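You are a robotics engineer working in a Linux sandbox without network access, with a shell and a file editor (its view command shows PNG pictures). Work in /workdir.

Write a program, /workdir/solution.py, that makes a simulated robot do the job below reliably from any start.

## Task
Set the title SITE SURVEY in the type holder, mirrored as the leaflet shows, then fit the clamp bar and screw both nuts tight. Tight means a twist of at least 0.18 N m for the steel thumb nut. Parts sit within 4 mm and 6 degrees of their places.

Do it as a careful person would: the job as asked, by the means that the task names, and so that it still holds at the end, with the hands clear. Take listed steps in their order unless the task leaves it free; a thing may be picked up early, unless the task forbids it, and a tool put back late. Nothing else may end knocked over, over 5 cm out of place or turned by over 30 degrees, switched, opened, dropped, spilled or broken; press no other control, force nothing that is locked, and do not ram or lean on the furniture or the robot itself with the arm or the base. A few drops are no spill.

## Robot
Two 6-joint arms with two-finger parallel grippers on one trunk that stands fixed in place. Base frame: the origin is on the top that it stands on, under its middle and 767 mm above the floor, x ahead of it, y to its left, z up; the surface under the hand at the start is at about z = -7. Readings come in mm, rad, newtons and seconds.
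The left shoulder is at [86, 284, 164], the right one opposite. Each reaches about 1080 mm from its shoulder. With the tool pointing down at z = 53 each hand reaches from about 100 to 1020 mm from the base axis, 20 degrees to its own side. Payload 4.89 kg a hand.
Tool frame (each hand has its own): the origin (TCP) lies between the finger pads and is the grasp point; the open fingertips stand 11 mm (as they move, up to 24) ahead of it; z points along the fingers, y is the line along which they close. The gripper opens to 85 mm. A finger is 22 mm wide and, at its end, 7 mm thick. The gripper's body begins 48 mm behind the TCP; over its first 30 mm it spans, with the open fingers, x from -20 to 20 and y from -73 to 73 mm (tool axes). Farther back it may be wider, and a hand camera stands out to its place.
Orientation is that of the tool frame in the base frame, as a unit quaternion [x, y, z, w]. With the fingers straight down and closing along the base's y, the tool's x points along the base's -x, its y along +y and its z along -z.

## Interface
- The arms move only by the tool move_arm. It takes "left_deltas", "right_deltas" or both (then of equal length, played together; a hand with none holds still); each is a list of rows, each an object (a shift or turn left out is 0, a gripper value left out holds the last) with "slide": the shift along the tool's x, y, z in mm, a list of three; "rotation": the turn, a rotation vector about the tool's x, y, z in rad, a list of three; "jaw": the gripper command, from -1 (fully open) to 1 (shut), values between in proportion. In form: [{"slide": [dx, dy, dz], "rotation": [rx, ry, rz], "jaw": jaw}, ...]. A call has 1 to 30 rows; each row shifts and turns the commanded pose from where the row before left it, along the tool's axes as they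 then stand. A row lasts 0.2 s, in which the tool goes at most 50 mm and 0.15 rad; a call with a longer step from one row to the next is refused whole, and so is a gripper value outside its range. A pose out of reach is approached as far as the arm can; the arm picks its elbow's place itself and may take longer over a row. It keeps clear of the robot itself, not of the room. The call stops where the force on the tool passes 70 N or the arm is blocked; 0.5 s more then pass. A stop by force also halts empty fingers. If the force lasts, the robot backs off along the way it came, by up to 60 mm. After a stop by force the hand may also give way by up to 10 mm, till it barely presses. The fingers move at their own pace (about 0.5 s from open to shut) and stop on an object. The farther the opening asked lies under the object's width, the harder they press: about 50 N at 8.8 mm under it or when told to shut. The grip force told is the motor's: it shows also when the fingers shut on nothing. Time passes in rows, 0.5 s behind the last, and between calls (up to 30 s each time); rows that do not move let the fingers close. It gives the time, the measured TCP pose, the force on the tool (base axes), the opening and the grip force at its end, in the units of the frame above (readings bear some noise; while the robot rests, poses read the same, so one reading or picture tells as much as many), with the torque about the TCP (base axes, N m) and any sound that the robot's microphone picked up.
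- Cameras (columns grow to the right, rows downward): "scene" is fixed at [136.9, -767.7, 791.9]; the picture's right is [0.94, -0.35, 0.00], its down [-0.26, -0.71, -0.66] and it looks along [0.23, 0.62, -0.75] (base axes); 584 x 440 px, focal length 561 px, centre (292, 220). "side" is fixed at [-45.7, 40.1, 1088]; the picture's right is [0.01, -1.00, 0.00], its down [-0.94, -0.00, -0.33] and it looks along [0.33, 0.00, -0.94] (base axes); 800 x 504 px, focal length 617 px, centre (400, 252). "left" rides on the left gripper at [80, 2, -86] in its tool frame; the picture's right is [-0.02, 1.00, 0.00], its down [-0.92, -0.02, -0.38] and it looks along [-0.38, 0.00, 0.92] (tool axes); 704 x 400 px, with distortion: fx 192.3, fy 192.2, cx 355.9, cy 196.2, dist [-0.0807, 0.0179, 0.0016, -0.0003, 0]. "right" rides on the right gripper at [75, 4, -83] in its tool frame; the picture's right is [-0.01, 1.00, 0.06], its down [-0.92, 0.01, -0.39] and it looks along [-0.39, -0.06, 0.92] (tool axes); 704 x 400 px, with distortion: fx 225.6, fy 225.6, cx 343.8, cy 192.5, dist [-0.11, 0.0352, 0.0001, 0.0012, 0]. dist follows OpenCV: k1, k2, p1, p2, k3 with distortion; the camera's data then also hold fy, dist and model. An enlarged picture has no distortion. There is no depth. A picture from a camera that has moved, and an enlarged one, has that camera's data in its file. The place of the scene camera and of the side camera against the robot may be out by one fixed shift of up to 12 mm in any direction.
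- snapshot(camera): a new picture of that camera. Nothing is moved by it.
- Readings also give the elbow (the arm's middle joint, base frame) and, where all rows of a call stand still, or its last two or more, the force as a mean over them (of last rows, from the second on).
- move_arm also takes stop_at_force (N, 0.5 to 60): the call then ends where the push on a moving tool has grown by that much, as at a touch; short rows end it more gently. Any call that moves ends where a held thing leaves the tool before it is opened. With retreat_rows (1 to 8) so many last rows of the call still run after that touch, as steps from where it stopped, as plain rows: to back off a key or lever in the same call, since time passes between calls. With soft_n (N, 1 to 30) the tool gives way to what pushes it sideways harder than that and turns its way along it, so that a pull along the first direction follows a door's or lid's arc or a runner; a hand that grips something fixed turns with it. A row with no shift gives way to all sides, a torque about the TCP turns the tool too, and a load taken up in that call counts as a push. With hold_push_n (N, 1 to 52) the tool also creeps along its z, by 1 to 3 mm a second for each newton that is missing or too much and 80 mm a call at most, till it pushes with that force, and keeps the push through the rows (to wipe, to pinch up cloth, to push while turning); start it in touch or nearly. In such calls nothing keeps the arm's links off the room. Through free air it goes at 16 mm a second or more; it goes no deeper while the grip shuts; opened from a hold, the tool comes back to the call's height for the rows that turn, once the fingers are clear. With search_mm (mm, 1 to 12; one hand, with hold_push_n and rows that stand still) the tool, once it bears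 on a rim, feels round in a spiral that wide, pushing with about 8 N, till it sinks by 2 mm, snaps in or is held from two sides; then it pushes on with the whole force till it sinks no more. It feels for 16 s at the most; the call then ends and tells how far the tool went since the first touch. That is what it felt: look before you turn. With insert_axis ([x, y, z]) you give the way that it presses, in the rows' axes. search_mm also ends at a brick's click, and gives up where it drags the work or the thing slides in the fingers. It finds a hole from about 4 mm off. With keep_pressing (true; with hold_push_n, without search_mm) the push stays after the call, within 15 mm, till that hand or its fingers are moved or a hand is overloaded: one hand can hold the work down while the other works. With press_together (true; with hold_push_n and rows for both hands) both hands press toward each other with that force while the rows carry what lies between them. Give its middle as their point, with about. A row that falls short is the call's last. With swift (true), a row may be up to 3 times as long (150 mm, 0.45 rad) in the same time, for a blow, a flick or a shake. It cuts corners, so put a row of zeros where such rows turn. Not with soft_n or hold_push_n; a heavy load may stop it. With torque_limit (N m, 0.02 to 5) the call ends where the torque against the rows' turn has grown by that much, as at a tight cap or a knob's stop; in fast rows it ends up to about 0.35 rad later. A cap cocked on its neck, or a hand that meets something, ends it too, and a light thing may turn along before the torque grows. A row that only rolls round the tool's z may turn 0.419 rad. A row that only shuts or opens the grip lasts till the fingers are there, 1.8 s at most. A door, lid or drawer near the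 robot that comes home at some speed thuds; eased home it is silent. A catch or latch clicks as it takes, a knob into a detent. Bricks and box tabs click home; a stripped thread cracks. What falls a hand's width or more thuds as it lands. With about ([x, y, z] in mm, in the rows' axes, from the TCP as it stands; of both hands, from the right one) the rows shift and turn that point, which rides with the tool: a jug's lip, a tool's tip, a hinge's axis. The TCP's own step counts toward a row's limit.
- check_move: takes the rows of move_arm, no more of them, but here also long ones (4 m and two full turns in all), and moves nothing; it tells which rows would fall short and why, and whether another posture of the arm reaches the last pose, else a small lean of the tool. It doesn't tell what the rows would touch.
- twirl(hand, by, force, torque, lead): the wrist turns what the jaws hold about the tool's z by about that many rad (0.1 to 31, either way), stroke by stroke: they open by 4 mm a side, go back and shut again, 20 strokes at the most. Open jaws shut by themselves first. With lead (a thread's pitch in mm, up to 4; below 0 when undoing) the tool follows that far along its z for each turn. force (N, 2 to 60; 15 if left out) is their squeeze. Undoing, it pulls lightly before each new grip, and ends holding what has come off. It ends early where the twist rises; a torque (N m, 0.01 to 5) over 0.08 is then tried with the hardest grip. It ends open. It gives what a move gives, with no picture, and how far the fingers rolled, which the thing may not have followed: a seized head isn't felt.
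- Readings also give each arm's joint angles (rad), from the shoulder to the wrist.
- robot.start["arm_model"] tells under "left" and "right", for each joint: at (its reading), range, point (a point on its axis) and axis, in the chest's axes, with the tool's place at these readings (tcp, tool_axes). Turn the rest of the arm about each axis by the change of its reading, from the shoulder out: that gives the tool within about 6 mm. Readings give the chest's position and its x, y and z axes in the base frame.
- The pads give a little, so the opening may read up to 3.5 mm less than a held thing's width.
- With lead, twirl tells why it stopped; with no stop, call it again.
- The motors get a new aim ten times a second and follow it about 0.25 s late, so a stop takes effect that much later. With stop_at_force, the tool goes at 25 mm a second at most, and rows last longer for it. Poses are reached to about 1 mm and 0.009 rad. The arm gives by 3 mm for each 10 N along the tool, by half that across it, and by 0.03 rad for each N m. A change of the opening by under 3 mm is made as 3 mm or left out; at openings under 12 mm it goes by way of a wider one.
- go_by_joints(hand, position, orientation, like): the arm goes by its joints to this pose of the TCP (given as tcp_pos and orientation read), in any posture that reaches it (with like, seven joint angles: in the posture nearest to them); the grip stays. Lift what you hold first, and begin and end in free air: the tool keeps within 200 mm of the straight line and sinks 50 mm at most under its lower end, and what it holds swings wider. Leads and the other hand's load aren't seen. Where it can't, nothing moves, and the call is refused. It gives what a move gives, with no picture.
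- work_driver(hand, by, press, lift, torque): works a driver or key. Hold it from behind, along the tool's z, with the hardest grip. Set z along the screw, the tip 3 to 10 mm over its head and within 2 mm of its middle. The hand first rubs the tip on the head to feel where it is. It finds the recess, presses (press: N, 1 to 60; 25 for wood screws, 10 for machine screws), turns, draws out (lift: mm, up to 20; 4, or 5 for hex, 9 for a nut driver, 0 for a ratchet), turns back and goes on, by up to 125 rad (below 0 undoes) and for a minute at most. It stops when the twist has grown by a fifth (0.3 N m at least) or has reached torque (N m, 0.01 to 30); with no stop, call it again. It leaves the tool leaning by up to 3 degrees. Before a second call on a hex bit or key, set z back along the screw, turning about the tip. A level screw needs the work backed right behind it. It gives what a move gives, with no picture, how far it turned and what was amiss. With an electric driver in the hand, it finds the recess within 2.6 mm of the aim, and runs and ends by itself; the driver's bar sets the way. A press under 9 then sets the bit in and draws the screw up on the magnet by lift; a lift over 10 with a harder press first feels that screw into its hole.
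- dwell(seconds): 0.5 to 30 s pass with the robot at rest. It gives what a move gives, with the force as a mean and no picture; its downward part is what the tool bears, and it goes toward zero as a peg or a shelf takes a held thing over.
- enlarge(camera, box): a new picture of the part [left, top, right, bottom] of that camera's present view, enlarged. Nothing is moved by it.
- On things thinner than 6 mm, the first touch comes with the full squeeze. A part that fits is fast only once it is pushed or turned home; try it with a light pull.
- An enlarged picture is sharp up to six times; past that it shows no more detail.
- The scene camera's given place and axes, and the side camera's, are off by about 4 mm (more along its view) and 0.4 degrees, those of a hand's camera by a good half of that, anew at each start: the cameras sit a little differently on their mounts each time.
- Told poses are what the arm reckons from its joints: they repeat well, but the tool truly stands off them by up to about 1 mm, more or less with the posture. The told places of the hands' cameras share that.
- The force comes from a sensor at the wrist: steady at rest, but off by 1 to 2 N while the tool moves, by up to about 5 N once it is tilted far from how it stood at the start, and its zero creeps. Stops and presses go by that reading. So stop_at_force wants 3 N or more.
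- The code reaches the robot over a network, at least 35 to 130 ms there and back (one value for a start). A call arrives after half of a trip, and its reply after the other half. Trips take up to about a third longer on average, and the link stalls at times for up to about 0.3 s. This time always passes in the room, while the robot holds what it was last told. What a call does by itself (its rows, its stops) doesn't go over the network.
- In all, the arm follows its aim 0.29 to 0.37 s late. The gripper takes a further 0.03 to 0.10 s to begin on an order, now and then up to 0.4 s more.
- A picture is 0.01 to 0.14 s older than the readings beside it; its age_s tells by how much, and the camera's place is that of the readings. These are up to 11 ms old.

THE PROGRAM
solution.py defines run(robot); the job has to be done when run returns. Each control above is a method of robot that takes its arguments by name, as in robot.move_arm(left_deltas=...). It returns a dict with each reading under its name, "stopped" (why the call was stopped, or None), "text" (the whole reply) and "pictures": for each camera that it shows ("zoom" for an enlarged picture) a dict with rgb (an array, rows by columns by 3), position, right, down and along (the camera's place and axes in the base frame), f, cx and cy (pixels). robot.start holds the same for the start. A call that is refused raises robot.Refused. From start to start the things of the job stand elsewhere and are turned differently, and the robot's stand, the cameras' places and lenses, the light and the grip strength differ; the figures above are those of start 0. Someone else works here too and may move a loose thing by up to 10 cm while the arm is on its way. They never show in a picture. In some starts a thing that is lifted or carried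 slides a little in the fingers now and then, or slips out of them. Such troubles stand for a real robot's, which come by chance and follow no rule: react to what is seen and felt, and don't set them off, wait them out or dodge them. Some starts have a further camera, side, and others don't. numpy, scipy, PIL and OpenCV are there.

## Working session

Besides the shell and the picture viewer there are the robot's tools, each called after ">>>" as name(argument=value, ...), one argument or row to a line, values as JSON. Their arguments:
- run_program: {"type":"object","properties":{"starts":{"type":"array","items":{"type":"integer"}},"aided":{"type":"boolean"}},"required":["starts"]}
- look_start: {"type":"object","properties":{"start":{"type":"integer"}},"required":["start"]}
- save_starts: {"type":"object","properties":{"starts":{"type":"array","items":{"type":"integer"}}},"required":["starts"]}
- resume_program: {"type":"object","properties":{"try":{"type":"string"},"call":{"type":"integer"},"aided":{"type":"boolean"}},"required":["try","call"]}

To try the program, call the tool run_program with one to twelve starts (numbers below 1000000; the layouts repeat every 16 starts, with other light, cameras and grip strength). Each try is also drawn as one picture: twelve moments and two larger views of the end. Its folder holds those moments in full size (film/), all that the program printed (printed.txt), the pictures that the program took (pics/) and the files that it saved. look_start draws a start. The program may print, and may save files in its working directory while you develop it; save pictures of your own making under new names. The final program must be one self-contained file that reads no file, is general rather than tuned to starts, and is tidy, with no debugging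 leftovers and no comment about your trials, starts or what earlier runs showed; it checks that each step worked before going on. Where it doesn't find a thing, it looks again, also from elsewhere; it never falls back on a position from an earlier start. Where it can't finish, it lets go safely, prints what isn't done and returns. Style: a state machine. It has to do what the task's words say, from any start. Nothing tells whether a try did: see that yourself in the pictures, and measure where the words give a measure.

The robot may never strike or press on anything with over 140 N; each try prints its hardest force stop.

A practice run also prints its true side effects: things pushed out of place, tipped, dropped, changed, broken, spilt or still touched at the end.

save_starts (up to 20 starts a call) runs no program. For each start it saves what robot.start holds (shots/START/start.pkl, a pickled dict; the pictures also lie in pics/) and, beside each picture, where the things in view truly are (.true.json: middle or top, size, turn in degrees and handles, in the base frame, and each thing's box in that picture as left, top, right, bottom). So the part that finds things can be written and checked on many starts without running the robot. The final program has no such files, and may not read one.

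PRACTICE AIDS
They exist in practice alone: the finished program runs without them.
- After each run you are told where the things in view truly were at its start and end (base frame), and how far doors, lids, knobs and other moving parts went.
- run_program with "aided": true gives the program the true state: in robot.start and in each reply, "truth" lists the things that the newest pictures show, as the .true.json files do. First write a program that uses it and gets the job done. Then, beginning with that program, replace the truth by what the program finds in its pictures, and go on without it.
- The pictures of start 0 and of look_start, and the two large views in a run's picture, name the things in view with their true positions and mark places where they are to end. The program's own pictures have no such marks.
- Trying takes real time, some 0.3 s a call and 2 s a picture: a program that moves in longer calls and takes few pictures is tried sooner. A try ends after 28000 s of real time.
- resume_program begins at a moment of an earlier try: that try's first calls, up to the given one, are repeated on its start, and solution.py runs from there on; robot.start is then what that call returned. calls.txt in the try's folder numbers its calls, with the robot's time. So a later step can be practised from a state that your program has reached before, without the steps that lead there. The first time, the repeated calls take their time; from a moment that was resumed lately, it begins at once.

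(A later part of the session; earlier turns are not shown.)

```bash
cd /workdir/dev; cat s5_bench.py
```

```text
# ---------------------------------------------------------------- what is on the desk, and getting about on it

SURE_FIT = {"holder": 0.45, "bar": 0.5, "nut": 0.6}


def sure_of(body, views):
    """Whether a fitted body really is what the views show."""
    if body.name in WIDTHS:
        return body.score > 0.65 and likeness(body, views) > -0.03
    return body.score > SURE_FIT[body.name]


class Bench:
    """What the robot knows about the desk. One arm works at a time while the other is parked."""

    def __init__(self, robot):
        readings = dict(robot.start)
        self.arms = [Arm(robot, name, readings) for name in ("left", "right")]
        self.desk = -7.0
        self.scale = None
        self.fixed = stand_points(self.arms)
        self.survey = None
        self.holder = None
        self.seated = 0
        self.loose = []
        self.failed_poses = []

    def seat(self, index):
        """The part that belongs in this seat, as it would sit there."""
        name, place = SEATS[index]
        return Body(name, shape_of(name), Pose(self.holder.pose.rot, self.holder.world(place)), self.scale)

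    def seated_parts(self):
        return [self.seat(index) for index in range(self.seated)]

    def things(self):
        return self.loose + ([self.holder, *self.seated_parts()] if self.holder else [])

    def things_near(self, point, radius):
        return [thing for thing in self.things() if thing.distance(point)[0] < radius]

    def missing(self):
        """How many of each part are still needed and not found."""
        return Counter(name for name, _ in SEATS[self.seated:]) - Counter(part.name for part in self.loose)

    def obstacles(self, things=None):
        things = self.things() if things is None else things
        return Obstacles(np.vstack([self.fixed, *(thing.points for thing in things)]), self.desk)

    def distrust(self, pose):
        """The cost of trying a pose that is like one that failed."""
        return sum(8 * np.exp(-degrees_between(pose.rot, failed.rot) / 30 - np.linalg.norm(pose.pos - failed.pos) / 30)
                   for failed in self.failed_poses)

    # -------------------------------- moving

    def use(self, arm):
        if arm is not self.arm:
            self.travel(self.arm.park, OPEN)
            self.arm = arm
        return arm

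    def routes(self, start, goal):
        """Lists of poses on the way, from the most direct to the most roundabout."""
        base, hub = self.arm.base, np.array([340.0, 150 * self.arm.side, self.desk + 150])

        def aside(pose, height, radius):
            outward = across(pose.pos - base, Z)
            rise = max(0.0, self.desk + height - pose.pos[2])
            return pose.shifted(rise * Z + unit(outward) * max(0.0, radius - np.linalg.norm(outward)))

        yield []
        for height, radius in ((100, 0), (100, 290), (130, 0), (180, 0), (180, 330)):
            yield [aside(start, height, 0), aside(start, height, radius),
                   aside(goal, height, radius), aside(goal, height, 0)]
        for radius in (0, 290):
            yield [aside(start, 120, radius), Pose(goal.rot, hub), aside(goal, 120, radius)]
            yield [aside(start, 120, radius), Pose(start.rot, hub), Pose(goal.rot, hub), aside(goal, 120, radius)]

    def travel(self, goal, opening=None, load=None):
        """Takes the working arm to the goal by a way that is clear and that it can follow."""
        arm, obstacles, start = self.arm, self.obstacles(), self.arm.pose

        def room(pose):
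            return obstacles.room(arm, pose, opening or arm.gap, load)

        enough, tight = min(14, room(start) - 1, room(goal) - 1), []
        for route in self.routes(start, goal):
            path = arm.path([*route, goal])
            if all(arm.reaches(pose, -3) for pose in path[1:]):
                least = min(map(room, path))
                if least < enough:
                    tight.append((least, path))
                elif arm.can_follow(path):
                    return arm.follow(path, opening)
        for least, path in sorted(tight, key=lambda pair: -pair[0]):
            if least > min(2, enough - 3) and arm.can_follow(path):
                return arm.follow(path, opening)
        self.failed_poses.append(goal)
        raise Setback(f"the {arm.name} arm has no clear way")

    # -------------------------------- looking

    def scan(self, shift):
        """Maps the desk from a row of stations high above it, set off by shift (mm)."""
        views = []
        for arm in sorted(self.arms, key=lambda arm: arm is not self.arm):
            self.use(arm)
            rot = upright(-90 * arm.side, 12)
            for y in arm.side * (np.arange(510, -60, -90) + shift):
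                self.travel(Pose(rot, np.array([380 - abs(shift), y, 330]) - rot @ arm.mount.pos), OPEN)
                arm.calibrate()
                for span in ((90, 400), (400, 790)):
                    views.append(arm.picture([(x, y + side, 0) for x in span for side in (-95, 95)], 0))
        self.survey = Survey(views, self.desk + 15)
        self.fixed = np.vstack([stand_points(self.arms), tall_things(views, self.survey.level)])
        self.survey.rule_out(self.fixed, 12)

    def look(self, point, radius, earlier):
        """A close view of the point, from another direction than the earlier views."""
        obstacles, options = self.obstacles(), []
        for arm, lean, height in itertools.product(self.arms, (0, 18, 34), (65, 115)):
            axis = turn(np.cross(Z, point - arm.base), lean) @ -Z
            for roll in range(-150, 151, 30):
                pose = arm.posed(point - height * axis, axis, roll)
                sight = pose(arm.mount.pos) - point
                novelty = min([38, *(degrees_between(sight, view.eye - point) for view in earlier)])
                effort = degrees_between(arm.pose.rot, pose.rot) / 90 + lean / 8 + height / 12
                options.append((effort - novelty / 4 + self.arm_cost(arm, point), (arm, pose)))

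        def surcharge(option):
            arm, pose = option
            if not arm.reaches(pose, 4):
                return np.inf
            return crowding(obstacles.room(arm, pose, OPEN) - 6) + self.distrust(pose)

        choice = cheapest(options, surcharge)
        if choice is None:
            raise Setback("no hand gets to look there")
        arm = self.use(choice[0])
        self.travel(choice[1], OPEN)
        return arm.picture(point, radius)

    def arm_cost(self, arm, point):
        beyond = -arm.side * point[1]
        return np.inf if beyond > 230 else max(0.0, beyond - 60) / 40 + 3.0 * (arm is not self.arm)

    def inspect_piece(self, place):
        """Looks at the place from more and more sides till it is clear what piece lies there, if any."""
        views, others = [self.look(place, 32, [])], self.things_near(place, 40)
        while len(views) < 4:
            views.append(self.look(place, 30, views))
            piece = replace(identify(views, place, self.scale, others), views=tuple(views))
            marks = likeness(piece, views)
            if piece.score < 0.38 + 0.05 * len(views) and marks < 0.2:
                return None
            if piece.score > 0.62 and marks > 0.2 or piece.name == " " and piece.score > 0.85 and len(views) > 2:
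                break
            place = (place + piece.middle) / 2
        if any(other.distance(piece.middle)[0] < 2 for other in others):
            return None
        clear = piece.score > 0.78 if piece.name == " " else piece.score > 0.62 and marks > 0.04
        return piece if clear else replace(piece, name="unknown")

    def inspect_nut(self, guess):
        views, others = [], self.things_near(guess.middle, 40)
        for _ in range(2):
            views.append(self.look(guess.middle, 30, views))
        nut = locate(guess, views, (10, 10, 10), (4, 4, 0), others)
        if nut.score < 0.6:
            nut = best_of([nut, locate(guess, views, (10, 10, 10), (30, 30, 0), others)])
        return replace(levelled(nut), views=tuple(views)) if sure_of(nut, views) else None

    def views_along(self, body):
        """Close views of both ends of the holder or the bar, or as near to them as a hand gets."""
        views = []
        for end in sorted((-1, 1), key=lambda end: -self.arm.side * body.world(end * X)[1]):
            point = body.world(body.shape.middle + 88 * end * X)
            if min(np.linalg.norm(across(point - arm.base, Z)) for arm in self.arms) < 150:
                point = body.middle
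            for index in range(2):
                views.append(self.look(point, 55, views[len(views) - index:]))
        return views

    def inspect_bar(self, guess):
        views = self.views_along(guess)
        bar = locate(guess, views, (8, 10, 12), (35, 5, 2.5), self.things_near(guess.middle, 140))
        return bar if sure_of(bar, views) else None

    def inspect_holder(self, guess, first=False):
        """Finds the holder near the guess; the first look also settles its size and the height of the desk."""
        self.holder = guess
        views = self.views_along(guess)
        holder = locate(guess, views, (6, 6, 5 * first), (0, 0, 3), self.seated_parts(), 0.03 * first)
        self.holder = holder if sure_of(holder, views) else None
        if self.holder and first:
            self.desk, self.scale = holder.pose.pos[2], holder.scale

    def reinspect(self, part):
        """Replaces what is known of a loose part by what its place shows now."""
        self.loose = [other for other in self.loose if other is not part]
        if part.name in WIDTHS:
            found = self.inspect_piece(part.middle)
        else:
            found = self.inspect_bar(part) if part.name == "bar" else self.inspect_nut(part)
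        if found:
            self.loose.append(found)

    def pictures_of(self, part):
        """Views of the part from where the hand is."""
        if part.name == "bar":
            return [self.arm.picture(part.world([[0, 0, 10], [125 * end, 0, 4]]), 16) for end in (-1, 1)]
        return [self.arm.picture(part.middle, 24)]

    def track_holder(self, views, *loads):
        """Follows the holder, which is light enough to slide a little, and the end of the row in it."""
        if self.seated < len(TITLE):
            body, others = replace(self.holder, shape=holder_with_row(self.seated)), loads
        else:
            body, others = self.holder, [*self.seated_parts(), *loads]
        seen = track(body, views, (2, 2, 0, 0, 0, 0.7), (6, 6, 0), (0, 0, 4), others)
        if not sure_of(seen, views):
            raise Setback("the holder is not where it was")
        self.holder = self.holder.at(seen.pose)

    def leads(self, name, shape, scales, yaws, count):
        """Where the survey shows something like this shape, the likeliest first."""
        found = []
        for scale in scales:
            for guess in self.survey.matches(Body(name, shape, Pose(pos=(self.desk + 3) * Z), scale), yaws, count):
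                views = self.survey.views_of(guess.points)
                found.append(search(guess, views, 1.5, (6, 6, 12), (0, 0, 1.5), ()))
        return sorted(found, key=lambda body: -body.score)

    def find_holder(self):
        first = self.scale is None
        scales = np.arange(0.88, 1.13, 0.02) if first else [self.scale]
        for lead in self.leads("holder", HOLDER, scales, range(0, 360, 3), 1 if first else 4)[:2]:
            if not first:
                lead.pose.pos[2] = self.desk
            self.inspect_holder(lead, first)
            if self.holder:
                return

    def find_parts(self):
        """Follows the survey's leads to the bar, the nuts and the type pieces that are still missing."""
        scales = [self.scale]
        for thing in self.things():
            self.note(thing)
        if "bar" in self.missing():
            self.follow_up(self.leads("bar", BAR, scales, range(0, 180, 2), 4)[:2], self.inspect_bar, {"bar"})
        if "nut" in self.missing():
            self.follow_up(self.leads("nut", NUT, scales, [0], 24)[:6], self.inspect_nut, {"nut"})
        spots = [spot for spot in self.survey.brass_spots(0.27) if within_work(spot)]
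        self.follow_up(sorted(spots, key=lambda spot: -self.arm.side * spot[1]), self.inspect_piece)
        self.follow_up(self.survey.brass_spots(0.12)[:8], self.inspect_piece, set(TITLE))

    def follow_up(self, leads, inspect, wanted=None):
        """Inspects the leads, all of them or till nothing of what is wanted is missing."""
        for lead in leads:
            place = lead.middle if isinstance(lead, Body) else lead
            if wanted and not wanted & set(self.missing()):
                return
            if place is lead and not self.survey.has_brass(place):
                continue
            try:
                part = inspect(lead)
            except Setback as setback:
                print(f"A place could not be inspected: {setback}.")
                continue
            if part:
                self.loose.append(part)
                self.note(part)
            elif place is lead:
                self.survey.rule_out(place[None], 12)

    def note(self, thing):
        """Keeps a thing that is known from turning up as a lead."""
        if thing is not self.holder:
            self.survey.rule_out(np.vstack([thing.points, (thing.points + thing.middle) / 2]), 6)

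    # -------------------------------- choosing

    def seat_cost(self, arm, tool):
        """The cost of working at the holder with the tool at this pose."""
        if not all(arm.reaches(pose, 4) for pose in (tool, tool.backed(HOVER))):
            return np.inf
        return crowding(self.obstacles([]).room(arm, tool, 35))

    def plan_grasp(self, part):
        """The best way to take the part to the next seat."""
        obstacles = self.obstacles([thing for thing in self.things() if thing is not part])
        seat, options = self.seat(self.seated), []
        arms = [arm for arm in self.arms if self.arm_cost(arm, part.middle) < np.inf]
        holds, width = seating_holds(part)
        pairs = list(itertools.product(arms, holds))
        costs = [0.0 if part.name == "nut" else self.seat_cost(arm, seat.pose @ hold) for arm, hold in pairs]
        for (arm, hold), cost in zip(pairs, costs):
            if cost < np.inf and degrees_between(part.up, Z) < 45:
                options += [(cost - min(costs), Grasp(arm, alike, hold, width, width)) for alike in variants(part)]
        for arm, (rest, steps) in itertools.product(arms, rests_of(part)):
            options += [(5 * steps + cost, Grasp(arm, part, hold, width, width, rest))
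                        for hold, width, cost in shifting_holds(arm, part, rest)]
        options = [(cost + extra + self.arm_cost(grasp.arm, part.middle) / 2, replace(grasp, opening=grasp.width + play))
                   for cost, grasp in options for play, extra in ((14, 0.0), (6, 1.0))]

        def surcharge(grasp):
            arm, poses = grasp.arm, (grasp.tool, grasp.tool.backed(HOVER))
            lowest = arm.bodies(grasp.tool, grasp.opening)[0].corners[:, 2].min()
            if lowest < self.desk or not all(arm.reaches(pose, 4) for pose in poses):
                return np.inf
            room = min(obstacles.room(arm, pose, gap) for pose, gap in zip(poses + poses[:1], [grasp.opening] * 2 + [grasp.width]))
            return crowding(room) + 6 * roughness(grasp) + sum(map(self.distrust, poses))

        grasp = cheapest(options, surcharge)
        if grasp is None:
            raise Setback(f"no hand gets at the {words_for(part.name)}")
        return grasp

    def plan_strokes(self, pos, stroke):
        """The upright turn of the tool at pos from which it has the most room for strokes of so many degrees."""
        arm = self.arm
        costs = {yaw: self.seat_cost(arm, Pose(upright(yaw), pos)) for yaw in range(0, 360, 10)}
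        options = [(degrees_between(upright(yaw), arm.pose.rot) / 400, yaw) for yaw in costs]
        yaw = cheapest(options, lambda yaw: max(costs[(yaw - by) % 360] for by in range(-20, stroke + 30, 10)))
        if yaw is None:
            raise Setback("there is no room to turn the hand")
        return upright(yaw)

    def plan_rest(self, load, rest):
        """The tool's pose that puts the load on a clear patch of the desk with the axis rest up."""
        arm, obstacles, options = self.arm, self.obstacles(), []
        spots = at_height(grid(20, 140, 400) + (340, 0), self.desk)
        spots = spots[(np.linalg.norm(across(spots - arm.base, Z), axis=1) > 295)
                      & (arm.side * spots[:, 1] > -120)]
        for yaw in range(0, 360, 30):
            rot = turn(Z, yaw) @ swing(rest, Z)
            lying = load.at(Pose(rot))
            lying = lying.at(Pose(rot, -np.r_[lying.middle[:2], lying.corners[:, 2].min()]))
            outline = spots[:, None] + lying.points[::7]
            tool = lying.pose @ load.pose.inverse()
            apart = obstacles.tree.query(outline)[0].min(1)
            costs = (12 * self.survey.untidiness(outline).max(1) + 40 * np.exp(-apart / 14)
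                     + np.linalg.norm(spots - arm.pose.pos, axis=1) / 200 + degrees_between(tool.rot, arm.pose.rot) / 200)
            options += [(cost, tool.shifted(spot)) for cost, spot in zip(costs, spots)]

        def surcharge(tool):
            if not all(arm.reaches(pose, 10) for pose in (tool, tool.shifted(HOVER * Z), tool.backed(HOVER))):
                return np.inf
            return crowding(obstacles.room(arm, tool, arm.gap + 14) - 6) + self.distrust(tool.shifted(HOVER * Z))

        tool = cheapest(options, surcharge)
        if tool is None:
            raise Setback("there is no clear patch to put a part on")
        return tool
```

```bash
cd /workdir/dev; cat s6_job.py; cat x_log.py
```

```text
# ---------------------------------------------------------------- the job

TORQUE, PITCH, STROKE, MOST_STROKES = 0.28, 1.0, 130, 26
MOST_SETBACKS, MOST_SURVEYS, MOST_PICKS = 12, 4, 14


class State(Enum):
    PREPARE = auto()
    SURVEY = auto()
    CHOOSE = auto()
    PICK = auto()
    PUT_DOWN = auto()
    SET_PIECE = auto()
    FIT_BAR = auto()
    START_NUT = auto()
    TIGHTEN = auto()
    VERIFY = auto()
    RECOVER = auto()
    RECHECK = auto()
    REVIEW = auto()
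    GIVE_UP = auto()
    LEAVE = auto()
    END = auto()


class Job:
    """The state machine. Each state is a method that returns the next state or raises a Setback.

    part is the part in work as it was last known on the desk; load is the same part in the
    tool's frame while the fingers hold it. tally counts what has been tried for the present seat.
    """

    def __init__(self, robot):
        self.bench = Bench(robot)
        self.part = self.load = self.grasp = None
        self.tally = Counter()
        self.surveys = 0
        self.shaken = False
        self.amiss = []

    def run(self):
        state = State.PREPARE
        while state is not State.END:
            self.tally[state] += 1
            try:
                state = getattr(self, state.name.lower())()
            except Setback as setback:
                print(f"{state.name}: {setback}.")
                state = self.after_setback(state)
        undone = self.amiss + [name for name, _ in SEATS[self.bench.seated:]]
        print("Not in place: " + ", ".join(map(words_for, undone)) if undone else "The title is set and clamped.")

    def after_setback(self, state):
        self.tally["setbacks"] += 1
        self.shaken = True
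        if state is State.LEAVE:
            return State.END
        if state in (State.GIVE_UP, State.REVIEW):
            return State.LEAVE
        if self.tally["setbacks"] > MOST_SETBACKS:
            return State.GIVE_UP
        return State.PREPARE if state is State.PREPARE else State.RECOVER

    @property
    def arm(self):
        return self.bench.arm

    @property
    def seat(self):
        return self.bench.seat(self.bench.seated)

    @property
    def carried(self):
        return self.load.at(self.arm.pose @ self.load.pose)

    def over_seat(self, x, y, z):
        """The tool's pose that holds the load so far from its seat, along the holder's axes."""
        return self.seat.pose @ Pose(pos=(x, y, z)) @ self.load.pose.inverse()

    def off_seat(self, part):
        return self.seat.pose.inverse()(part.pose.pos)

    def sits(self, part):
        """Whether the part lies in the present seat."""
        off = np.abs(self.off_seat(part))
        angle = min(degrees_between(alike.pose.rot, self.seat.pose.rot) for alike in variants(part))
        if part.name == "nut":
            angle = degrees_between(part.up, Z)
        return np.all(off < (2.6, 1.6, 1.6)) and angle < 4

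    def on_stud(self, part):
        off = self.off_seat(part)
        return part.name == "nut" and np.hypot(*off[:2]) < 2 and off[2] < 7 and degrees_between(part.up, Z) < 5

    def release(self):
        """Lets go of the load and backs the hand off."""
        self.part, self.load = levelled(self.carried), None
        self.arm.grip(self.grasp.width + 9)
        self.arm.move(self.arm.pose.backed(HOVER), step=15)

    # -------------------------------- finding the parts

    def prepare(self):
        """Draws both hands back level, under whatever hangs over the desk, and parks them."""
        self.bench.arms.reverse()
        for arm in self.bench.arms:
            arm.move(arm.pose.shifted(X * min(0.0, 400 - arm.pose.pos[0])), arm.park, opening=OPEN)
        return State.SURVEY

    def survey(self):
        bench = self.bench
        if self.tally[State.SURVEY] > MOST_SURVEYS:
            return State.GIVE_UP
        self.surveys += 1
        bench.scan(shift=(-30, 0, 30)[self.surveys % 3])
        if bench.holder is None:
            bench.find_holder()
        if bench.holder:
            bench.find_parts()
        return State.CHOOSE

    def choose(self):
        bench = self.bench
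        if bench.holder and bench.seated == len(SEATS):
            return State.REVIEW
        parts = [part for part in bench.loose if bench.holder and part.name == self.seat.name]
        if not parts:
            return State.SURVEY
        self.part = min(parts, key=lambda part: np.linalg.norm(self.off_seat(part)))
        if self.part.name != "nut" and self.sits(self.part):
            bench.loose.remove(self.part)
            return self.next_seat()
        return State.PICK if self.tally[State.PICK] < MOST_PICKS else State.GIVE_UP

    def next_seat(self):
        self.bench.seated += 1
        self.bench.failed_poses.clear()
        self.tally.clear()
        self.part = None
        return State.CHOOSE

    # -------------------------------- handling

    def pick(self):
        bench, part = self.bench, self.part
        grasp = self.grasp = bench.plan_grasp(part)
        arm = bench.use(grasp.arm)
        bench.travel(grasp.tool.backed(HOVER), grasp.opening)

        views = bench.pictures_of(grasp.part)
        up = np.abs(grasp.part.up)
        others = [thing for thing in bench.things_near(part.middle, 130) if thing is not part]
        seen = track(grasp.part, views, (*2 * (1 - up), *2 * up), 4 * (1 - up), 3 * up, others)
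        if not sure_of(seen, views):
            raise Setback(f"the {words_for(part.name)} is not where it was")

        tool = seen.pose @ grasp.hold
        bench.failed_poses.append(tool)
        arm.move(tool.backed(25))
        arm.move(tool, step=5, stop_at_force=7)
        arm.settle(tool, np.array([tip_ahead(grasp.width) * Z]), 0.5 if grasp.rest is None else 1.5, tries=5)
        arm.grip(grasp.width - 12)
        if not self.has_load():
            raise Setback(f"the fingers did not close on the {words_for(part.name)}")
        bench.loose.remove(part)
        self.load = replace(seen.at(arm.pose.inverse() @ seen.pose), views=())
        if grasp.rest is None and self.on_stud(seen):
            return State.TIGHTEN
        arm.move(arm.pose.shifted(HOVER * Z), step=15)
        bench.failed_poses.pop()
        if grasp.rest is not None:
            return State.PUT_DOWN
        return {"bar": State.FIT_BAR, "nut": State.START_NUT}.get(part.name, State.SET_PIECE)

    def has_load(self):
        return -3.5 < self.arm.gap - self.grasp.width < 2.0

    def see_load(self, views):
        """Measures how the load sits in the fingers."""
        axes = np.abs(self.load.pose.rot)
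        slack = (*(1.6, 1.1, 0.4) @ axes, *(1.0, 2.0, 1.0) @ axes)
        angles = (0, 15, 6 if self.load.name == "bar" else 0) @ axes
        seen = track(self.carried, views, slack, (7, 1, 7) @ axes, angles, enough=0.76)
        if not (self.has_load() and sure_of(seen, views)):
            raise Setback(f"the {words_for(seen.name)} does not show in the fingers")
        self.load = seen.at(self.arm.pose.inverse() @ seen.pose)

    def put_down(self):
        """Stands the load on a clear patch of the desk, to take it anew."""
        bench, arm, rest = self.bench, self.arm, self.grasp.rest
        tool = bench.plan_rest(self.load, Z if rest is None else rest)
        bench.travel(tool.shifted(HOVER * Z), load=self.load)
        place = tool @ self.load.pose
        with suppress(Setback):
            self.see_load(bench.pictures_of(self.carried))
        tool = place @ self.load.pose.inverse()
        bench.failed_poses.append(tool.shifted(HOVER * Z))
        arm.move(tool.shifted(14 * Z), step=5, stop_at_force=7)
        arm.touch(tool.shifted(-4 * Z), force=4)
        bench.failed_poses.pop()
        self.release()
        bench.loose.append(self.part)
        return State.RECHECK

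    def set_piece(self):
        """Lowers the piece short of the fence and of its neighbour, then slides it up to both."""
        bench, arm = self.bench, self.arm
        station = self.over_seat(0, 0, HOVER) @ Pose(pos=-40 * X)
        bench.travel(station if arm.reaches(station) else self.over_seat(0, 0, 75), load=self.load)
        bench.track_holder([arm.picture(self.seat.middle, 55)], self.carried)
        arm.move(self.over_seat(-3, -1.3, 32))
        self.see_load([arm.picture(self.carried.middle, 22)])
        hand = arm.bodies(self.over_seat(0, 0, 0), self.grasp.width)[0]
        if hand.distance(bench.obstacles().points).min() < 0.2:
            print(f"The {words_for(self.load.name)} sits badly in the fingers and is taken anew.")
            return State.PUT_DOWN

        above_stop = (FENCE_TOP - FLOOR) * self.load.scale + 2
        arm.move(self.over_seat(-3, -1.3, 28), self.over_seat(-3, -1.3, above_stop + 3),
                 self.over_seat(-0.7, -1.3, above_stop), step=5, stop_at_force=9)
        arm.move(self.over_seat(-0.7, -1.3, 6.5), self.over_seat(-0.7, 0.3, 5.5), self.over_seat(-0.7, 0.3, 1.2),
                 step=2, stop_at_force=9)
        for _ in range(3):
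            arm.move(self.over_seat(0.6, 0, 0.6))
            if self.off_seat(self.carried)[0] > 0.1:
                break
        if self.off_seat(self.carried)[2] > 2.2:
            raise Setback(f"the {words_for(self.load.name)} does not go down into the channel")
        self.release()
        return State.VERIFY

    def fit_bar(self):
        bench, arm = self.bench, self.arm
        bench.travel(self.over_seat(0, 0, 42), load=self.load)
        views = [arm.picture(np.vstack([body.world([[60 * end, 0, 0], [128 * end, 25, 0], [128 * end, -25, 0]])
                                        for body in (self.carried, bench.holder)]), 8) for end in (-1, 1)]
        self.see_load(views)
        bench.track_holder(views, self.carried)
        above = self.over_seat(0, 0, (STUD_TOP - LEDGE) * self.load.scale + 2.5)
        arm.move(above, step=5, stop_at_force=9)
        arm.settle(above, self.load.world(STUDS * (1, 0, 0)), 0.4, tries=12)
        if arm.touch(self.over_seat(0, 0, -0.5), force=9) and self.off_seat(self.carried)[2] > 2.5:
            arm.play([{}] * 3, hold_push_n=8, search_mm=3)
        if self.off_seat(self.carried)[2] > 2.5:
            raise Setback("the clamp bar does not go over the studs")
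        self.release()
        return State.VERIFY

    def start_nut(self):
        bench, arm = self.bench, self.arm
        rot = bench.plan_strokes(self.seat.pose(self.grasp.hold.pos), STROKE)

        def above_stud(height):
            top = bench.holder.world(np.r_[SEATS[bench.seated][1][:2], STUD_TOP])
            return Pose(rot, top + height * Z - rot @ self.load.pose.pos)

        bench.travel(above_stud(28), load=self.load)
        views = [arm.picture([self.carried.middle, self.seat.middle], 35)]
        self.see_load(views)
        if np.hypot(*self.load.pose.pos[:2]) > 1.1 or degrees_between(self.load.up, -Z) > 3:
            print("The thumb nut sits badly in the fingers and is taken anew.")
            return State.PUT_DOWN
        bench.track_holder(views, self.carried)
        arm.move(above_stud(2.5), step=5, stop_at_force=9)
        arm.settle(above_stud(2.5), self.load.pose.pos[None], 0.4, tries=6)
        if not arm.touch(above_stud(-6), force=3.5):
            raise Setback("the thumb nut does not meet the stud")
        return State.TIGHTEN

    def tighten(self):
        """Runs the nut down stroke by stroke, till the wrist feels the torque."""
        bench, arm, start = self.bench, self.arm, self.arm.pose
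        self.part, self.load = self.carried, None
        lowest = start.pos[2] - self.off_seat(self.part)[2]
        start = Pose(bench.plan_strokes(start.pos, STROKE), np.r_[self.seat.pose.pos[:2], start.pos[2]])
        for _ in range(MOST_STROKES):
            if degrees_between(arm.pose.rot, start.rot) > 20:
                arm.grip(self.grasp.width + 8)
                arm.move(start)
            reply = arm.call("twirl", hand=arm.name, by=float(np.radians(STROKE)), lead=PITCH, torque=TORQUE)
            start.pos[2] = max(lowest, start.pos[2] - PITCH * STROKE / 360)
            if reply["stopped"]:
                break
        arm.move(arm.pose.backed(HOVER), step=15)
        if "torque" not in (reply["stopped"] or ""):
            raise Setback(f"the thumb nut did not come tight ({reply['stopped']})")
        return State.VERIFY

    def verify(self):
        """Checks by sight that the part sits in its seat."""
        bench = self.bench
        self.part = self.seat
        bench.track_holder([self.arm.picture(self.seat.corners, 45)], self.seat)
        seat = self.seat
        views = bench.pictures_of(seat)
        seen = track(seat, views, (2, 2, 0.3, 0.5, 0.5, 1), (4, 4, 0), (0, 0, 4), bench.things_near(seat.middle, 130))
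        if not (sure_of(seen, views) and self.sits(seen)):
            raise Setback(f"the {words_for(seat.name)} does not show in its seat")
        return self.next_seat()

    # -------------------------------- setbacks, and the end

    def recover(self):
        """Frees the hand; a part that it still holds is put down."""
        arm = self.arm
        if self.load and not self.has_load():
            fallen = self.carried
            self.part, self.load = fallen.at(fallen.pose.shifted(Z * (self.bench.desk - fallen.pose.pos[2]))), None
        if self.load:
            rise = self.bench.desk + HOVER + 10 - self.carried.corners[:, 2].min()
            arm.move(arm.pose.shifted(max(rise, 5) * Z), step=15)
            return State.PUT_DOWN
        if self.grasp and arm.gap < OPEN - 5:
            arm.grip(max(arm.gap + 4, self.grasp.opening))
        if arm.pose.pos[2] < self.bench.desk + 75:
            arm.move(arm.pose.backed(HOVER), step=15)
        return State.RECHECK

    def recheck(self):
        """Looks anew at the part in work and at the holder; what is not found is left to a survey."""
        bench, part = self.bench, self.part
        if part and bench.holder:
            bench.reinspect(part)
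        self.part = None
        if self.shaken and bench.holder:
            bench.inspect_holder(bench.holder)
        self.shaken = False
        return State.CHOOSE

    def review(self):
        """Looks the finished work over once more."""
        bench = self.bench
        views = bench.views_along(bench.holder) + [bench.look(bench.holder.middle, 55, [])]
        bench.track_holder(views)
        parts = bench.seated_parts()
        for part in parts:
            others = [bench.holder, *(other for other in parts if other is not part)]
            nearest = sorted(views, key=lambda view: np.linalg.norm(view.tool.pos - part.middle))[:3]
            seen = best_of([track(part, [view], (2, 1, 0.3, 1, 1, 1), (3, 3, 0), (0, 0, 0), others) for view in nearest])
            if seen.score < 0.45:
                self.amiss.append(part.name)
        return State.LEAVE

    def give_up(self):
        if self.load and self.has_load():
            self.put_down()
        return State.LEAVE

    def leave(self):
        if self.load and self.has_load():
            drop = self.carried.corners[:, 2].min() - self.bench.desk
            self.arm.touch(self.arm.pose.shifted(-(drop + 3) * Z), force=4)
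            self.release()
        self.bench.travel(self.arm.park, OPEN)
        return State.END


def run(robot):
    Job(robot).run()


# ---- dev logging
import pickle,time,os
np.set_printoptions(precision=2,suppress=True,linewidth=200)
def pe(p): return np.r_[p.pos,np.degrees(rotvec(p.rot))].round(2)
_F=open('trace.txt','w');_J=[];_N=[0];os.makedirs('v',exist_ok=True)
def tr(*a):
    t=_J[0].arm.readings['time'] if _J else 0
    print('%6.1f'%t,*[('%.2f'%x if isinstance(x,float) else x) for x in a],file=_F,flush=True)
def ids(views): return [v.n for v in views]
def desc(b): return None if b is None else f"{b.name!r} at {b.middle.round(1)} yaw {heading(b.pose.rot[:,0]):.1f} up {b.up.round(2)} sc {b.scale:.3f} score {b.score:.2f}"
def wrapf(owner,name,after):
    f=owner[name] if isinstance(owner,dict) else getattr(owner,name)
    def g(*a,**k):
        r=f(*a,**k);after(r,*a,**k);return r
    if isinstance(owner,dict): owner[name]=g
    else: setattr(owner,name,g)
def _pic(v,arm,*a):
    v.n=_N[0];_N[0]+=1
    pickle.dump(dict(pic=dict(rgb=cv2.imencode('.png',v.rgb)[1],f=v.f,cx=v.centre[0]+.5,cy=v.centre[1]+.5),tool=(v.tool.rot,v.tool.pos),mount=(arm.mount.rot,arm.mount.pos),gap=arm.gap,arm=arm.name,truth=arm.readings.get('truth')),open(f'v/{v.n}.pkl','wb'))
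wrapf(Arm,'picture',_pic)
_C=[0]
def _call(r,arm,control,**k):
    _C[0]+=1
    extra=[l for l in r['text'].split('\n') if not l.startswith(('left_','right_','chest','time','left j','right j','every row','truth'))]
    if extra and control!='enlarge': tr('  call',_C[0],control,' | '.join(extra)[:230])
wrapf(Arm,'call',_call)
def _follow(r,arm,path,opening=None,**k): tr('    mv',arm.name[0],len(path)-1,arm.pose.pos.round(1),'err',pe(path[-1].inverse()@arm.pose),'F',arm.force,*(['off',_J[0].off_seat(_J[0].carried)] if _J[0].load and _J[0].bench.holder else []))
wrapf(Arm,'follow',_follow)
wrapf(Arm,'touch',lambda r,arm,goal,force:tr('  touch',r,arm.pose.pos-goal.pos,arm.force))
wrapf(Arm,'grip',lambda r,arm,o:tr('    grip',float(o),arm.gap))
_K=[0]
def pack(b): return (b.name,len(b.shape.prisms),b.pose.rot,b.pose.pos,b.scale,b.score)
def keep(kind,r,body,views,args,others):
    _K[0]+=1;pickle.dump((kind,pack(r),body and pack(body),ids(views),args,[pack(o) for o in others]),open(f'v/fit{_K[0]}.pkl','wb'));return f'#{_K[0]}'
G=globals()
wrapf(G,'true_mount',lambda r,*a:tr('  cal',float(r[1])))
wrapf(G,'identify',lambda r,V,m,s,o:tr('  identify',keep('identify',r,None,V,(m,s),o),ids(V),desc(r),float(likeness(r,V))))
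wrapf(G,'locate',lambda r,b,V,sp,an,others=(),growth=0:tr('   locate',keep('locate',r,b,V,(sp,an),others),ids(V),desc(r),pe(b.pose.inverse()@r.pose)))
wrapf(G,'track',lambda r,b,V,sl,sp,an,others=(),enough=0:tr('  track',keep('track',r,b,V,(sl,sp,an),others),ids(V),repr(r.name),float(r.score),pe(b.pose.inverse()@r.pose),*([float(likeness(r,V))] if r.name in WIDTHS else [])))
wrapf(Bench,'leads',lambda r,*a:tr('  leads',a[1],[(*b.middle.round().astype(int).tolist(),round(float(b.scale),2),round(float(b.score),2)) for b in r[:4]]))
wrapf(Bench,'plan_grasp',lambda g,b,p:tr('  grasp',desc(p),g.arm.name,'rest',g.rest,'lean',round(degrees_between(g.tool.rot[:,2],-Z)),'roll',round(g.arm.roll(g.tool)),'play',round(g.opening-g.width),'room',float(b.obstacles([t for t in b.things() if t is not p]).room(g.arm,g.tool,g.opening)),'rough',float(roughness(g))))
def _state(name):
    f=getattr(Job,name)
    def g(self):
        tr(name.upper(),self.bench.seated,'call',_C[0],'cpu',round(time.process_time()));return f(self)
    setattr(Job,name,g)
for _s in State:
    if _s is not State.END: _state(_s.name.lower())
wrapf(Job,'__init__',lambda r,j,robot:_J.append(j))
import builtins
def print(*a,**k):
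    builtins.print(*a,**k)
    if 'file' not in k: tr('!!',*a)
```

```bash
cd /workdir/dev; cat s1_parts.py s2_vision.py
```

```text
# ---------------------------------------------------------------- the gripper

PAD_HALF_WIDTH, PAD_LENGTH, PAD_THICKNESS = 11.0, 37.3, 6.6


def tip_ahead(gap):
    """How far the fingertips stand ahead of the TCP; the fingers swing on parallel links."""
    return np.sqrt(57.17 ** 2 - (gap / 2 - 5.44) ** 2) - 32.85


@lru_cache(None)
def gripper_shape(gap):
    tip, half = tip_ahead(gap), gap / 2
    prisms = [block(-20, 20, -73, 73, -78, -46), block(-38, 38, -62, 62, -110, -72),
              block(-54, -28, -16, 16, -120, -84), block(-42, 42, -42, 42, -240, -102)]
    for s in (-1, 1):
        pad = s * half, s * (half + PAD_THICKNESS), tip - PAD_LENGTH
        prisms += [block(-PAD_HALF_WIDTH, PAD_HALF_WIDTH, *pad, tip - 2.5), block(-8.5, 8.5, *pad, tip),
                   block(-8, 8, s * half, s * (half + 13.5), tip - PAD_LENGTH, tip - 5),
                   block(-14, 14, s * (half + 1), s * (half + 36), -48, tip - 35),
                   block(-19, 19, s * (half + 1), s * min(half + 50, 73), -48, tip - 52)]
    return Shape(prisms, 20.0)


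CAMERA_HOUSING = Shape([block(-13, 13, -13, 13, -27, -2), block(-13, 13, 13, 58, -27, -12)], 20.0)


def pads_body(tool, gap):
    """The two finger pads in detail, as a mark for the hand's camera."""
    tip, half, radius, rubber = tip_ahead(gap), gap / 2, 4.9, 1.55
    arc = circle(PAD_HALF_WIDTH - radius, tip - radius, radius, 20)[:6]
    back = [(-PAD_HALF_WIDTH, tip - PAD_LENGTH), (PAD_HALF_WIDTH, tip - PAD_LENGTH)]
    outline = np.vstack([back, arc, arc[::-1] * (-1, 1)])
    layers = [sorted((s * (half + a), s * (half + b)))
              for s in (-1, 1) for a, b in ((0, rubber), (rubber, PAD_THICKNESS))]
    return Body("pads", Shape([Prism(outline, *layer) for layer in layers], 1.5), tool @ Pose(turn(X, 90)))


# ---------------------------------------------------------------- the parts, at their nominal size

FLOOR, LEDGE, FENCE_TOP, STUD_TOP = 11.0, 14.2, 21.3, 28.5
FENCE_Y, STOP_X = 18.5, 81.2
STUDS = np.array([[112.0, -15.0, STUD_TOP], [-112.0, -15.0, STUD_TOP]])
HOLDER = Shape([block(-127.3, 127.3, -31.5, 31.6, 0, FLOOR),
                block(-126.9, 126.9, -31.5, -3.05, FLOOR, LEDGE, (0, 0, 1, 0)),
                block(-90, 90, FENCE_Y, 31.6, FLOOR, FENCE_TOP, (1, 0, 0, 0)),
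                *(block(s * 81.3, s * 89.8, -2.7, FENCE_Y, FLOOR, 20.5) for s in (-1, 1)),
                *(Prism(circle(x, y, 3.03, 16), LEDGE, top, 1.0) for x, y, top in STUDS)], 2.5)

BAR_HALF_WIDTH, BAR_THICKNESS, KNOB_RADIUS, KNOB_TOP = 11.45, 8.0, 6.5, 19.3
BAR_OUTLINE = np.vstack([circle(x * 121, y * (BAR_HALF_WIDTH - 3), 3, 12)[np.arange(3 * i, 3 * i + 4) % 12]
                         for i, (x, y) in enumerate(((1, 1), (-1, 1), (-1, -1), (1, -1)))])
BAR = Shape([Prism(BAR_OUTLINE, 0, BAR_THICKNESS), Prism(circle(0, 0, KNOB_RADIUS, 24), BAR_THICKNESS, KNOB_TOP, 0.8)],
            3.0, [(circle(x, 0, 3.3, 24), BAR_THICKNESS, 1) for x in STUDS[:, 0]])

NUT_RADIUS, NUT_HEIGHT = 11.8, 11.0
NUT = Shape([Prism(circle(0, 0, NUT_RADIUS), 0, NUT_HEIGHT)], 2.0, [(circle(0, 0, 3.18, 32), NUT_HEIGHT, 1)])

TITLE = "SITE SURVEY"
WIDTHS = {"E": 14, "I": 10, "L": 12, "N": 21, "O": 21, "R": 16, "S": 13, "T": 15, "U": 17, "V": 18, "Y": 19, " ": 11}
DEPTH, SHOULDER, FACE, SPACE_HEIGHT = 21.0, 21.85, 23.3, 20.0

# The letters' outlines as they read; each corner is two digits across and two digits up.
GLYPHS = {
    "E": "0199 9299 9376 9173 8673 8289 4791 4089 4155 6654 6856 7065 7865 7735 7235 7036 6746 4045 4108 8509 "
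         "9126 9927 9700 0000 0005 1207 1413 1491 0193",
    "I": "9899 9793 7391 7210 7907 9806 9900 9600 0000 0005 2608 2691 0093 0099",
    "L": "0199 5599 5493 3990 3910 4108 8309 8712 9129 9930 9912 9500 0000 0005 1307 1409 1490 1192 0095",
    "N": "9999 6899 6893 7891 7838 3499 0099 0093 1391 1308 0006 0000 3300 3306 2208 2278 7900 8700 8791 9993",
    "O": "8489 9082 9572 9951 9838 9526 9119 8511 7605 6601 4000 2305 1511 0819 0136 0057 0165 0575 1588 3196 "
         "4999 6897 7595 / 5691 4791 3788 2878 2565 2444 2724 3314 4308 5508 6311 7018 7431 7558 7274 7080 "
         "6586",
    "R": "0099 5899 6995 7690 8279 8364 7852 6643 8908 9905 9900 7000 4342 3441 3408 4406 4600 0000 0005 1208 "
         "1191 0093 / 5389 3390 3450 5151 5653 6058 6267 6177 5886",
    "S": "8996 8873 7974 7586 5491 3891 2987 2583 2477 2871 3567 7656 9148 9740 9932 9721 9414 8105 5900 3000 "
         "0104 0030 0931 1416 1714 3807 5107 6610 7316 7523 7429 6735 2247 0856 0361 0072 0180 0788 1995 3699 "
         "6299",
    "T": "9999 9971 9272 9090 6391 6290 6208 7706 7800 7700 2200 2206 3507 3809 3890 3491 1090 0771 0071 0099",
    "U": "0099 4699 4594 3491 3431 3622 3917 4513 5410 6412 7115 7621 7929 7990 6793 6699 9999 9994 8890 8828 "
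         "8416 7506 6703 5700 3900 2705 1713 1128 1189 1091 0193",
    "V": "9999 9993 9091 5400 4700 4404 0990 0194 0099 4099 4094 3292 3290 5731 8190 7394 7299",
    "Y": "9999 9993 8991 6239 6208 7605 7700 2500 2505 4008 3938 1191 0193 0099 4999 4893 3791 5851 7891 7792 "
         "6893 6799",
}


def glyph(letter, width, height):
    """The letter's outlines at this size, about its middle; a width below zero mirrors it."""
    return [(np.array([divmod(int(corner), 100) for corner in ring.split()]) / 99 - 0.5) * (width, height)
            for ring in GLYPHS[letter].split("/")]


def face_glyph(letter):
    return glyph(letter, 2.25 - WIDTHS[letter], 15.55)


def piece_size(letter):
    return np.array([WIDTHS[letter], DEPTH, SPACE_HEIGHT if letter == " " else SHOULDER])


@lru_cache(None)
def piece_shape(letter):
    """A type piece: x across the letter, y toward its head, z from the foot up to the face."""
    width, depth, height = piece_size(letter) - (0.12, 0, 0)
    marks = [(ring, FACE, 1) for ring in face_glyph(letter)] if letter in GLYPHS else []
    return Shape([block(-width / 2, width / 2, -depth / 2, depth / 2, 0, height, 0.3)], 1.2, marks)


def shape_of(name):
    return {"bar": BAR, "nut": NUT}.get(name) or piece_shape(name)


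def words_for(name):
    return {"bar": "clamp bar", "nut": "thumb nut", " ": "space"}.get(name, f"letter {name}")


# What goes where on the holder, in the order of the work. Mirrored, the title runs from +x to -x.
SEATS = [(letter, np.array([STOP_X - end + WIDTHS[letter] / 2, FENCE_Y - DEPTH / 2, FLOOR]))
         for letter, end in zip(TITLE, np.cumsum([WIDTHS[letter] for letter in TITLE]))]
SEATS += [("bar", np.r_[STUDS.mean(0)[:2], LEDGE])]
SEATS += [("nut", np.r_[stud[:2], LEDGE + BAR_THICKNESS]) for stud in STUDS]


@lru_cache(None)
def holder_with_row(count):
    """The holder with the first pieces of the title in it."""
    prisms, marks = list(HOLDER.prisms), []
    for letter, place in SEATS[:count]:
        prisms += [prism.shifted(place) for prism in piece_shape(letter).prisms]
        marks += [(ring + place[:2], z + place[2], facing) for ring, z, facing in piece_shape(letter).marks]
    return Shape(prisms, 2.5, marks)

# ---------------------------------------------------------------- pictures and edge fitting


def camera_pose(picture):
    axes = np.c_[picture["right"], picture["down"], picture["along"]]
    return Pose(from_rotvec(rotvec(axes)), picture["position"])


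class View:
    """An enlarged picture of a hand's camera, with the hand that stands in it."""

    def __init__(self, picture, tool, mount, gap):
        self.rgb, self.f = picture["rgb"], picture["f"]
        self.centre = np.array([picture["cx"], picture["cy"]]) - 0.5
        self.tool, self.pose = tool, tool @ mount
        self.eye = self.pose.pos
        self.screens = [Body("hand", gripper_shape(round(gap)), tool)]

    def reduced(self, point, pixels_per_mm):
        """The same view with no more than this resolution at the point."""
        factor = min(1.0, pixels_per_mm / self.pixels_per_mm(point))
        view = copy.copy(self)
        for cached in ("smooth", "grain", "structure"):
            view.__dict__.pop(cached, None)
        view.rgb = cv2.resize(self.rgb, None, fx=factor, fy=factor, interpolation=cv2.INTER_AREA)
        view.f, view.centre = self.f * factor, (self.centre + 0.5) * factor - 0.5
        return view

    @cached_property
    def smooth(self):
        return cv2.GaussianBlur(np.sqrt(self.rgb.astype(np.float32) + 10), (0, 0), 0.9)

    @cached_property
    def grain(self):
        """The step in colour that an edge has to exceed."""
        steps = np.linalg.norm(self.smooth[::3, 2:] - self.smooth[::3, :-2], axis=2)
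        return max(0.12, 2.5 * float(np.median(steps)))

    @cached_property
    def structure(self):
        """The products xx, xy and yy of the colour gradient at each pixel."""
        dx, dy = (cv2.Sobel(self.smooth, cv2.CV_32F, *order, scale=0.25) for order in ((1, 0), (0, 1)))
        return cv2.GaussianBlur(np.dstack([(dx * dx).sum(2), (dx * dy).sum(2), (dy * dy).sum(2)]), (0, 0), 1)

    def project(self, points):
        local = (points - self.eye) @ self.pose.rot
        return self.centre + self.f * local[..., :2] / np.maximum(local[..., 2:], 1)

    def rays(self, pixels):
        return unit(at_height((np.atleast_2d(pixels) - self.centre) / self.f, 1.0) @ self.pose.rot.T)

    def on_level(self, pixels, z):
        rays = self.rays(pixels)
        return self.eye + rays * (z - self.eye[2]) / np.minimum(rays[:, 2:], -0.05)

    def pixels_per_mm(self, point):
        return self.f / max((point - self.eye) @ self.pose.rot[:, 2], 30)

    def shows(self, points, others=()):
        pixels = self.project(points)
        shown = np.all((pixels > 3) & (pixels < np.array(self.rgb.shape[1::-1]) - 4), 1)
        for body in (*self.screens, *others):
            shown[shown] = ~body.hides(points[shown], self.eye, 0.7)
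        return shown

    def edge_support(self, pixels, directions):
        """From 0 to 1, how clearly an edge that runs this way in space shows at each pixel."""
        local = directions @ self.pose.rot
        u, v = (self.f * local[..., i] - (pixels[..., i] - self.centre[i]) * local[..., 2] for i in (0, 1))
        xx, xy, yy = cv2.split(sample(self.structure, pixels))
        along = (u * u * xx + 2 * u * v * xy + v * v * yy) / (u * u + v * v + 1e-6)
        return np.maximum(xx + yy - 6 * along, 0) / (xx + yy + (1.5 * self.grain) ** 2)


def sample(image, pixels):
    """The image's values at a two-dimensional array of pixels."""
    pixels = pixels.astype(np.float32)
    return cv2.remap(image, pixels[..., 0], pixels[..., 1], cv2.INTER_LINEAR, borderMode=cv2.BORDER_REPLICATE)


def showing(view, body, others):
    """The body's edge points that show in the view, and their directions."""
    seen = body.shape.seen_from(body.local(view.eye))
    points = body.world(body.shape.points[seen])
    shown = view.shows(points, others)
    return points[shown], body.shape.tangents[seen[shown]] @ body.pose.rot.T


def seek(guesses, views, step, spans, others=()):
    """Shifts each guess over a grid in its own axes; returns the one that the edges support best."""
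    views = [view.reduced(guesses[0].pose.pos, 2.5 / step) for view in views]
    results = []
    for body in guesses:
        shifts = grid(step, *spans) @ body.pose.rot.T
        total, count = np.zeros(len(shifts)), 0
        for view in views:
            points, directions = showing(view, body, others)
            if len(points):
                pick = np.linspace(0, len(points) - 1, min(len(points), 150)).astype(int)
                pixels = view.project(points[pick] + shifts[:, None])
                total += view.edge_support(pixels, directions[pick]).mean(1) * len(points)
                count += len(points)
        results.append(body.at(body.pose.shifted(shifts[total.argmax()])))
        results[-1].score = total.max() / max(count, 20)
    return best_of(results)


def search(body, views, step, spans, angles, others=()):
    """Seeks the body within the spans (mm) along its own axes and the angles (degrees) about them."""
    squares = np.square(body.shape.corners - body.shape.middle)
    steps = 1.3 * step / np.sqrt((squares.sum(1, keepdims=True) - squares).max(0))
    turns = from_rotvec(grid(1, *(np.radians(angles) / steps + 0.5)) * steps)
    return seek([body.turned(rot) for rot in turns], views, step, spans, others)


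def best_of(bodies):
    return max(bodies, key=lambda body: body.score)


def match_edges(view, body, reach, others):
    """Seeks the body's edges within reach (mm) of where they should show.

    Returns the edge points that were found, the normals of the planes through the eye and the
    found edges, and how many points should show.
    """
    points, directions = showing(view, body, others)
    if not len(points):
        return points, points, 0
    pixels = view.project(points)
    along = unit(view.project(points + 0.1 * directions) - pixels)
    sideways = np.c_[-along[:, 1], along[:, 0]]
    span = reach * view.pixels_per_mm(points.mean(0)) + 1
    offsets = np.arange(-int(span) - 2, int(span) + 3)
    lines = pixels[:, None] + offsets[None, :, None] * sideways[:, None]
    profile = np.mean([sample(view.smooth, lines + k * along[:, None]) for k in (-2, 0, 2)], 0)
    step = np.linalg.norm(profile[:, 2:] - profile[:, :-2], axis=2)
    left, peak, right, offsets = step[:, :-2], step[:, 1:-1], step[:, 2:], offsets[2:-2]
    merit = ((peak >= left) & (peak > right) & (peak > view.grain)) * np.sqrt(peak)
    merit = merit * np.exp(-(offsets / span) ** 2)
    found = np.flatnonzero(merit.max(1) > 0)
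    best = found, merit.argmax(1)[found]
    bend = np.minimum(left[best] - 2 * peak[best] + right[best], -1e-6)
    shift = offsets[best[1]] + 0.5 * (left[best] - right[best]) / bend
    edge = pixels[found] + shift[:, None] * sideways[found]
    return points[found], unit(np.cross(view.rays(edge), view.rays(edge + along[found]))), len(points)


def fit(body, views, reaches, slack, others=()):
    """Moves the body onto the edges in the views, in rounds of shrinking reach.

    slack is how far it may be out: along and about its own axes (mm, degrees) and in size.
    The score of the result is the share of its edge points that lie on an edge.
    """
    stiffness = 1 / np.square(np.r_[slack[:3], np.radians(slack[3:6]), slack[6]] + 1e-7)
    moved = np.zeros(7)
    body = body.at(body.pose)
    for reach in reaches:
        rows, misses, expected = [], [], 0
        for view in views:
            points, normals, count = match_edges(view, body, reach, others)
            local, normal = body.local(points), normals @ body.pose.rot
            rows.append(np.c_[normal, body.scale * np.cross(local, normal), (local * normal).sum(1)])
            misses.append((normals * (points - view.eye)).sum(1))
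            expected += count
        rows, misses, change = np.vstack(rows), np.concatenate(misses), np.zeros(7)
        for _ in range(4):
            weighted = rows.T * 4 / (1 + ((misses + rows @ change) / (0.4 * reach)) ** 2)
            change = -np.linalg.solve(weighted @ rows + np.diag(stiffness), weighted @ misses + stiffness * moved)
        moved += change
        body.pose = body.pose @ Pose(from_rotvec(change[3:6]), change[:3])
        body.scale += change[6]
        body.score = np.count_nonzero(np.abs(misses + rows @ change) < reach) / max(expected, 20)
    return body


FINE = (0.8, 0.6, 0.4, 0.35)


def locate(body, views, spans, angles, others=(), growth=0.0):
    """Finds the body within the spans and angles, from coarse to fine."""
    spans, angles = np.array(spans, float), np.array(angles, float)
    slack = (*np.minimum(spans, 3), *np.minimum(angles, 5), growth)
    coarse = search(body, views, np.clip(spans.max() / 5, 1.0, 2.0), spans, angles, others)
    starts = [coarse, fit(coarse, views, (2.0, 1.5, 1.0), slack, others)]
    starts = [seek([start], views, 0.6, np.minimum(spans, 1.9), others) for start in starts]
    return best_of([fit(start, views, FINE, slack, others) for start in starts])


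def track(body, views, slack, spans, angles, others=(), enough=0.9):
    """The body about where it was expected, unless it scores less than enough there and fits better farther off."""
    near = fit(seek([body], views, 0.5, slack[:3], others), views, FINE, (*slack, 0), others)
    if near.score > enough:
        return near
    far = locate(body, views, spans, angles, others)
    return far if far.score > near.score + 0.06 else near


def levelled(body):
    """The body set square, if it all but stands on one of its faces."""
    face = np.round(body.up)
    return body.turned(swing(face, body.up)) if degrees_between(face, body.up) < 3 else body


def true_mount(views, gap):
    """Where the camera truly sits on the tool, judged by the finger pads in its views."""
    for view in views:
        view.screens = []
    told = pads_body(views[0].tool, gap)
    starts = [seek([told], views, 0.7, (4.5, 5.5, 4.5)), told]
    seen = best_of([fit(start, views, (1.0, 0.7, 0.5, 0.3, 0.3), (5, 5, 5, 0.3, 0.3, 0.3, 0)) for start in starts])
    return views[0].tool.inverse() @ told.pose @ seen.pose.inverse() @ views[0].pose, seen.score
```

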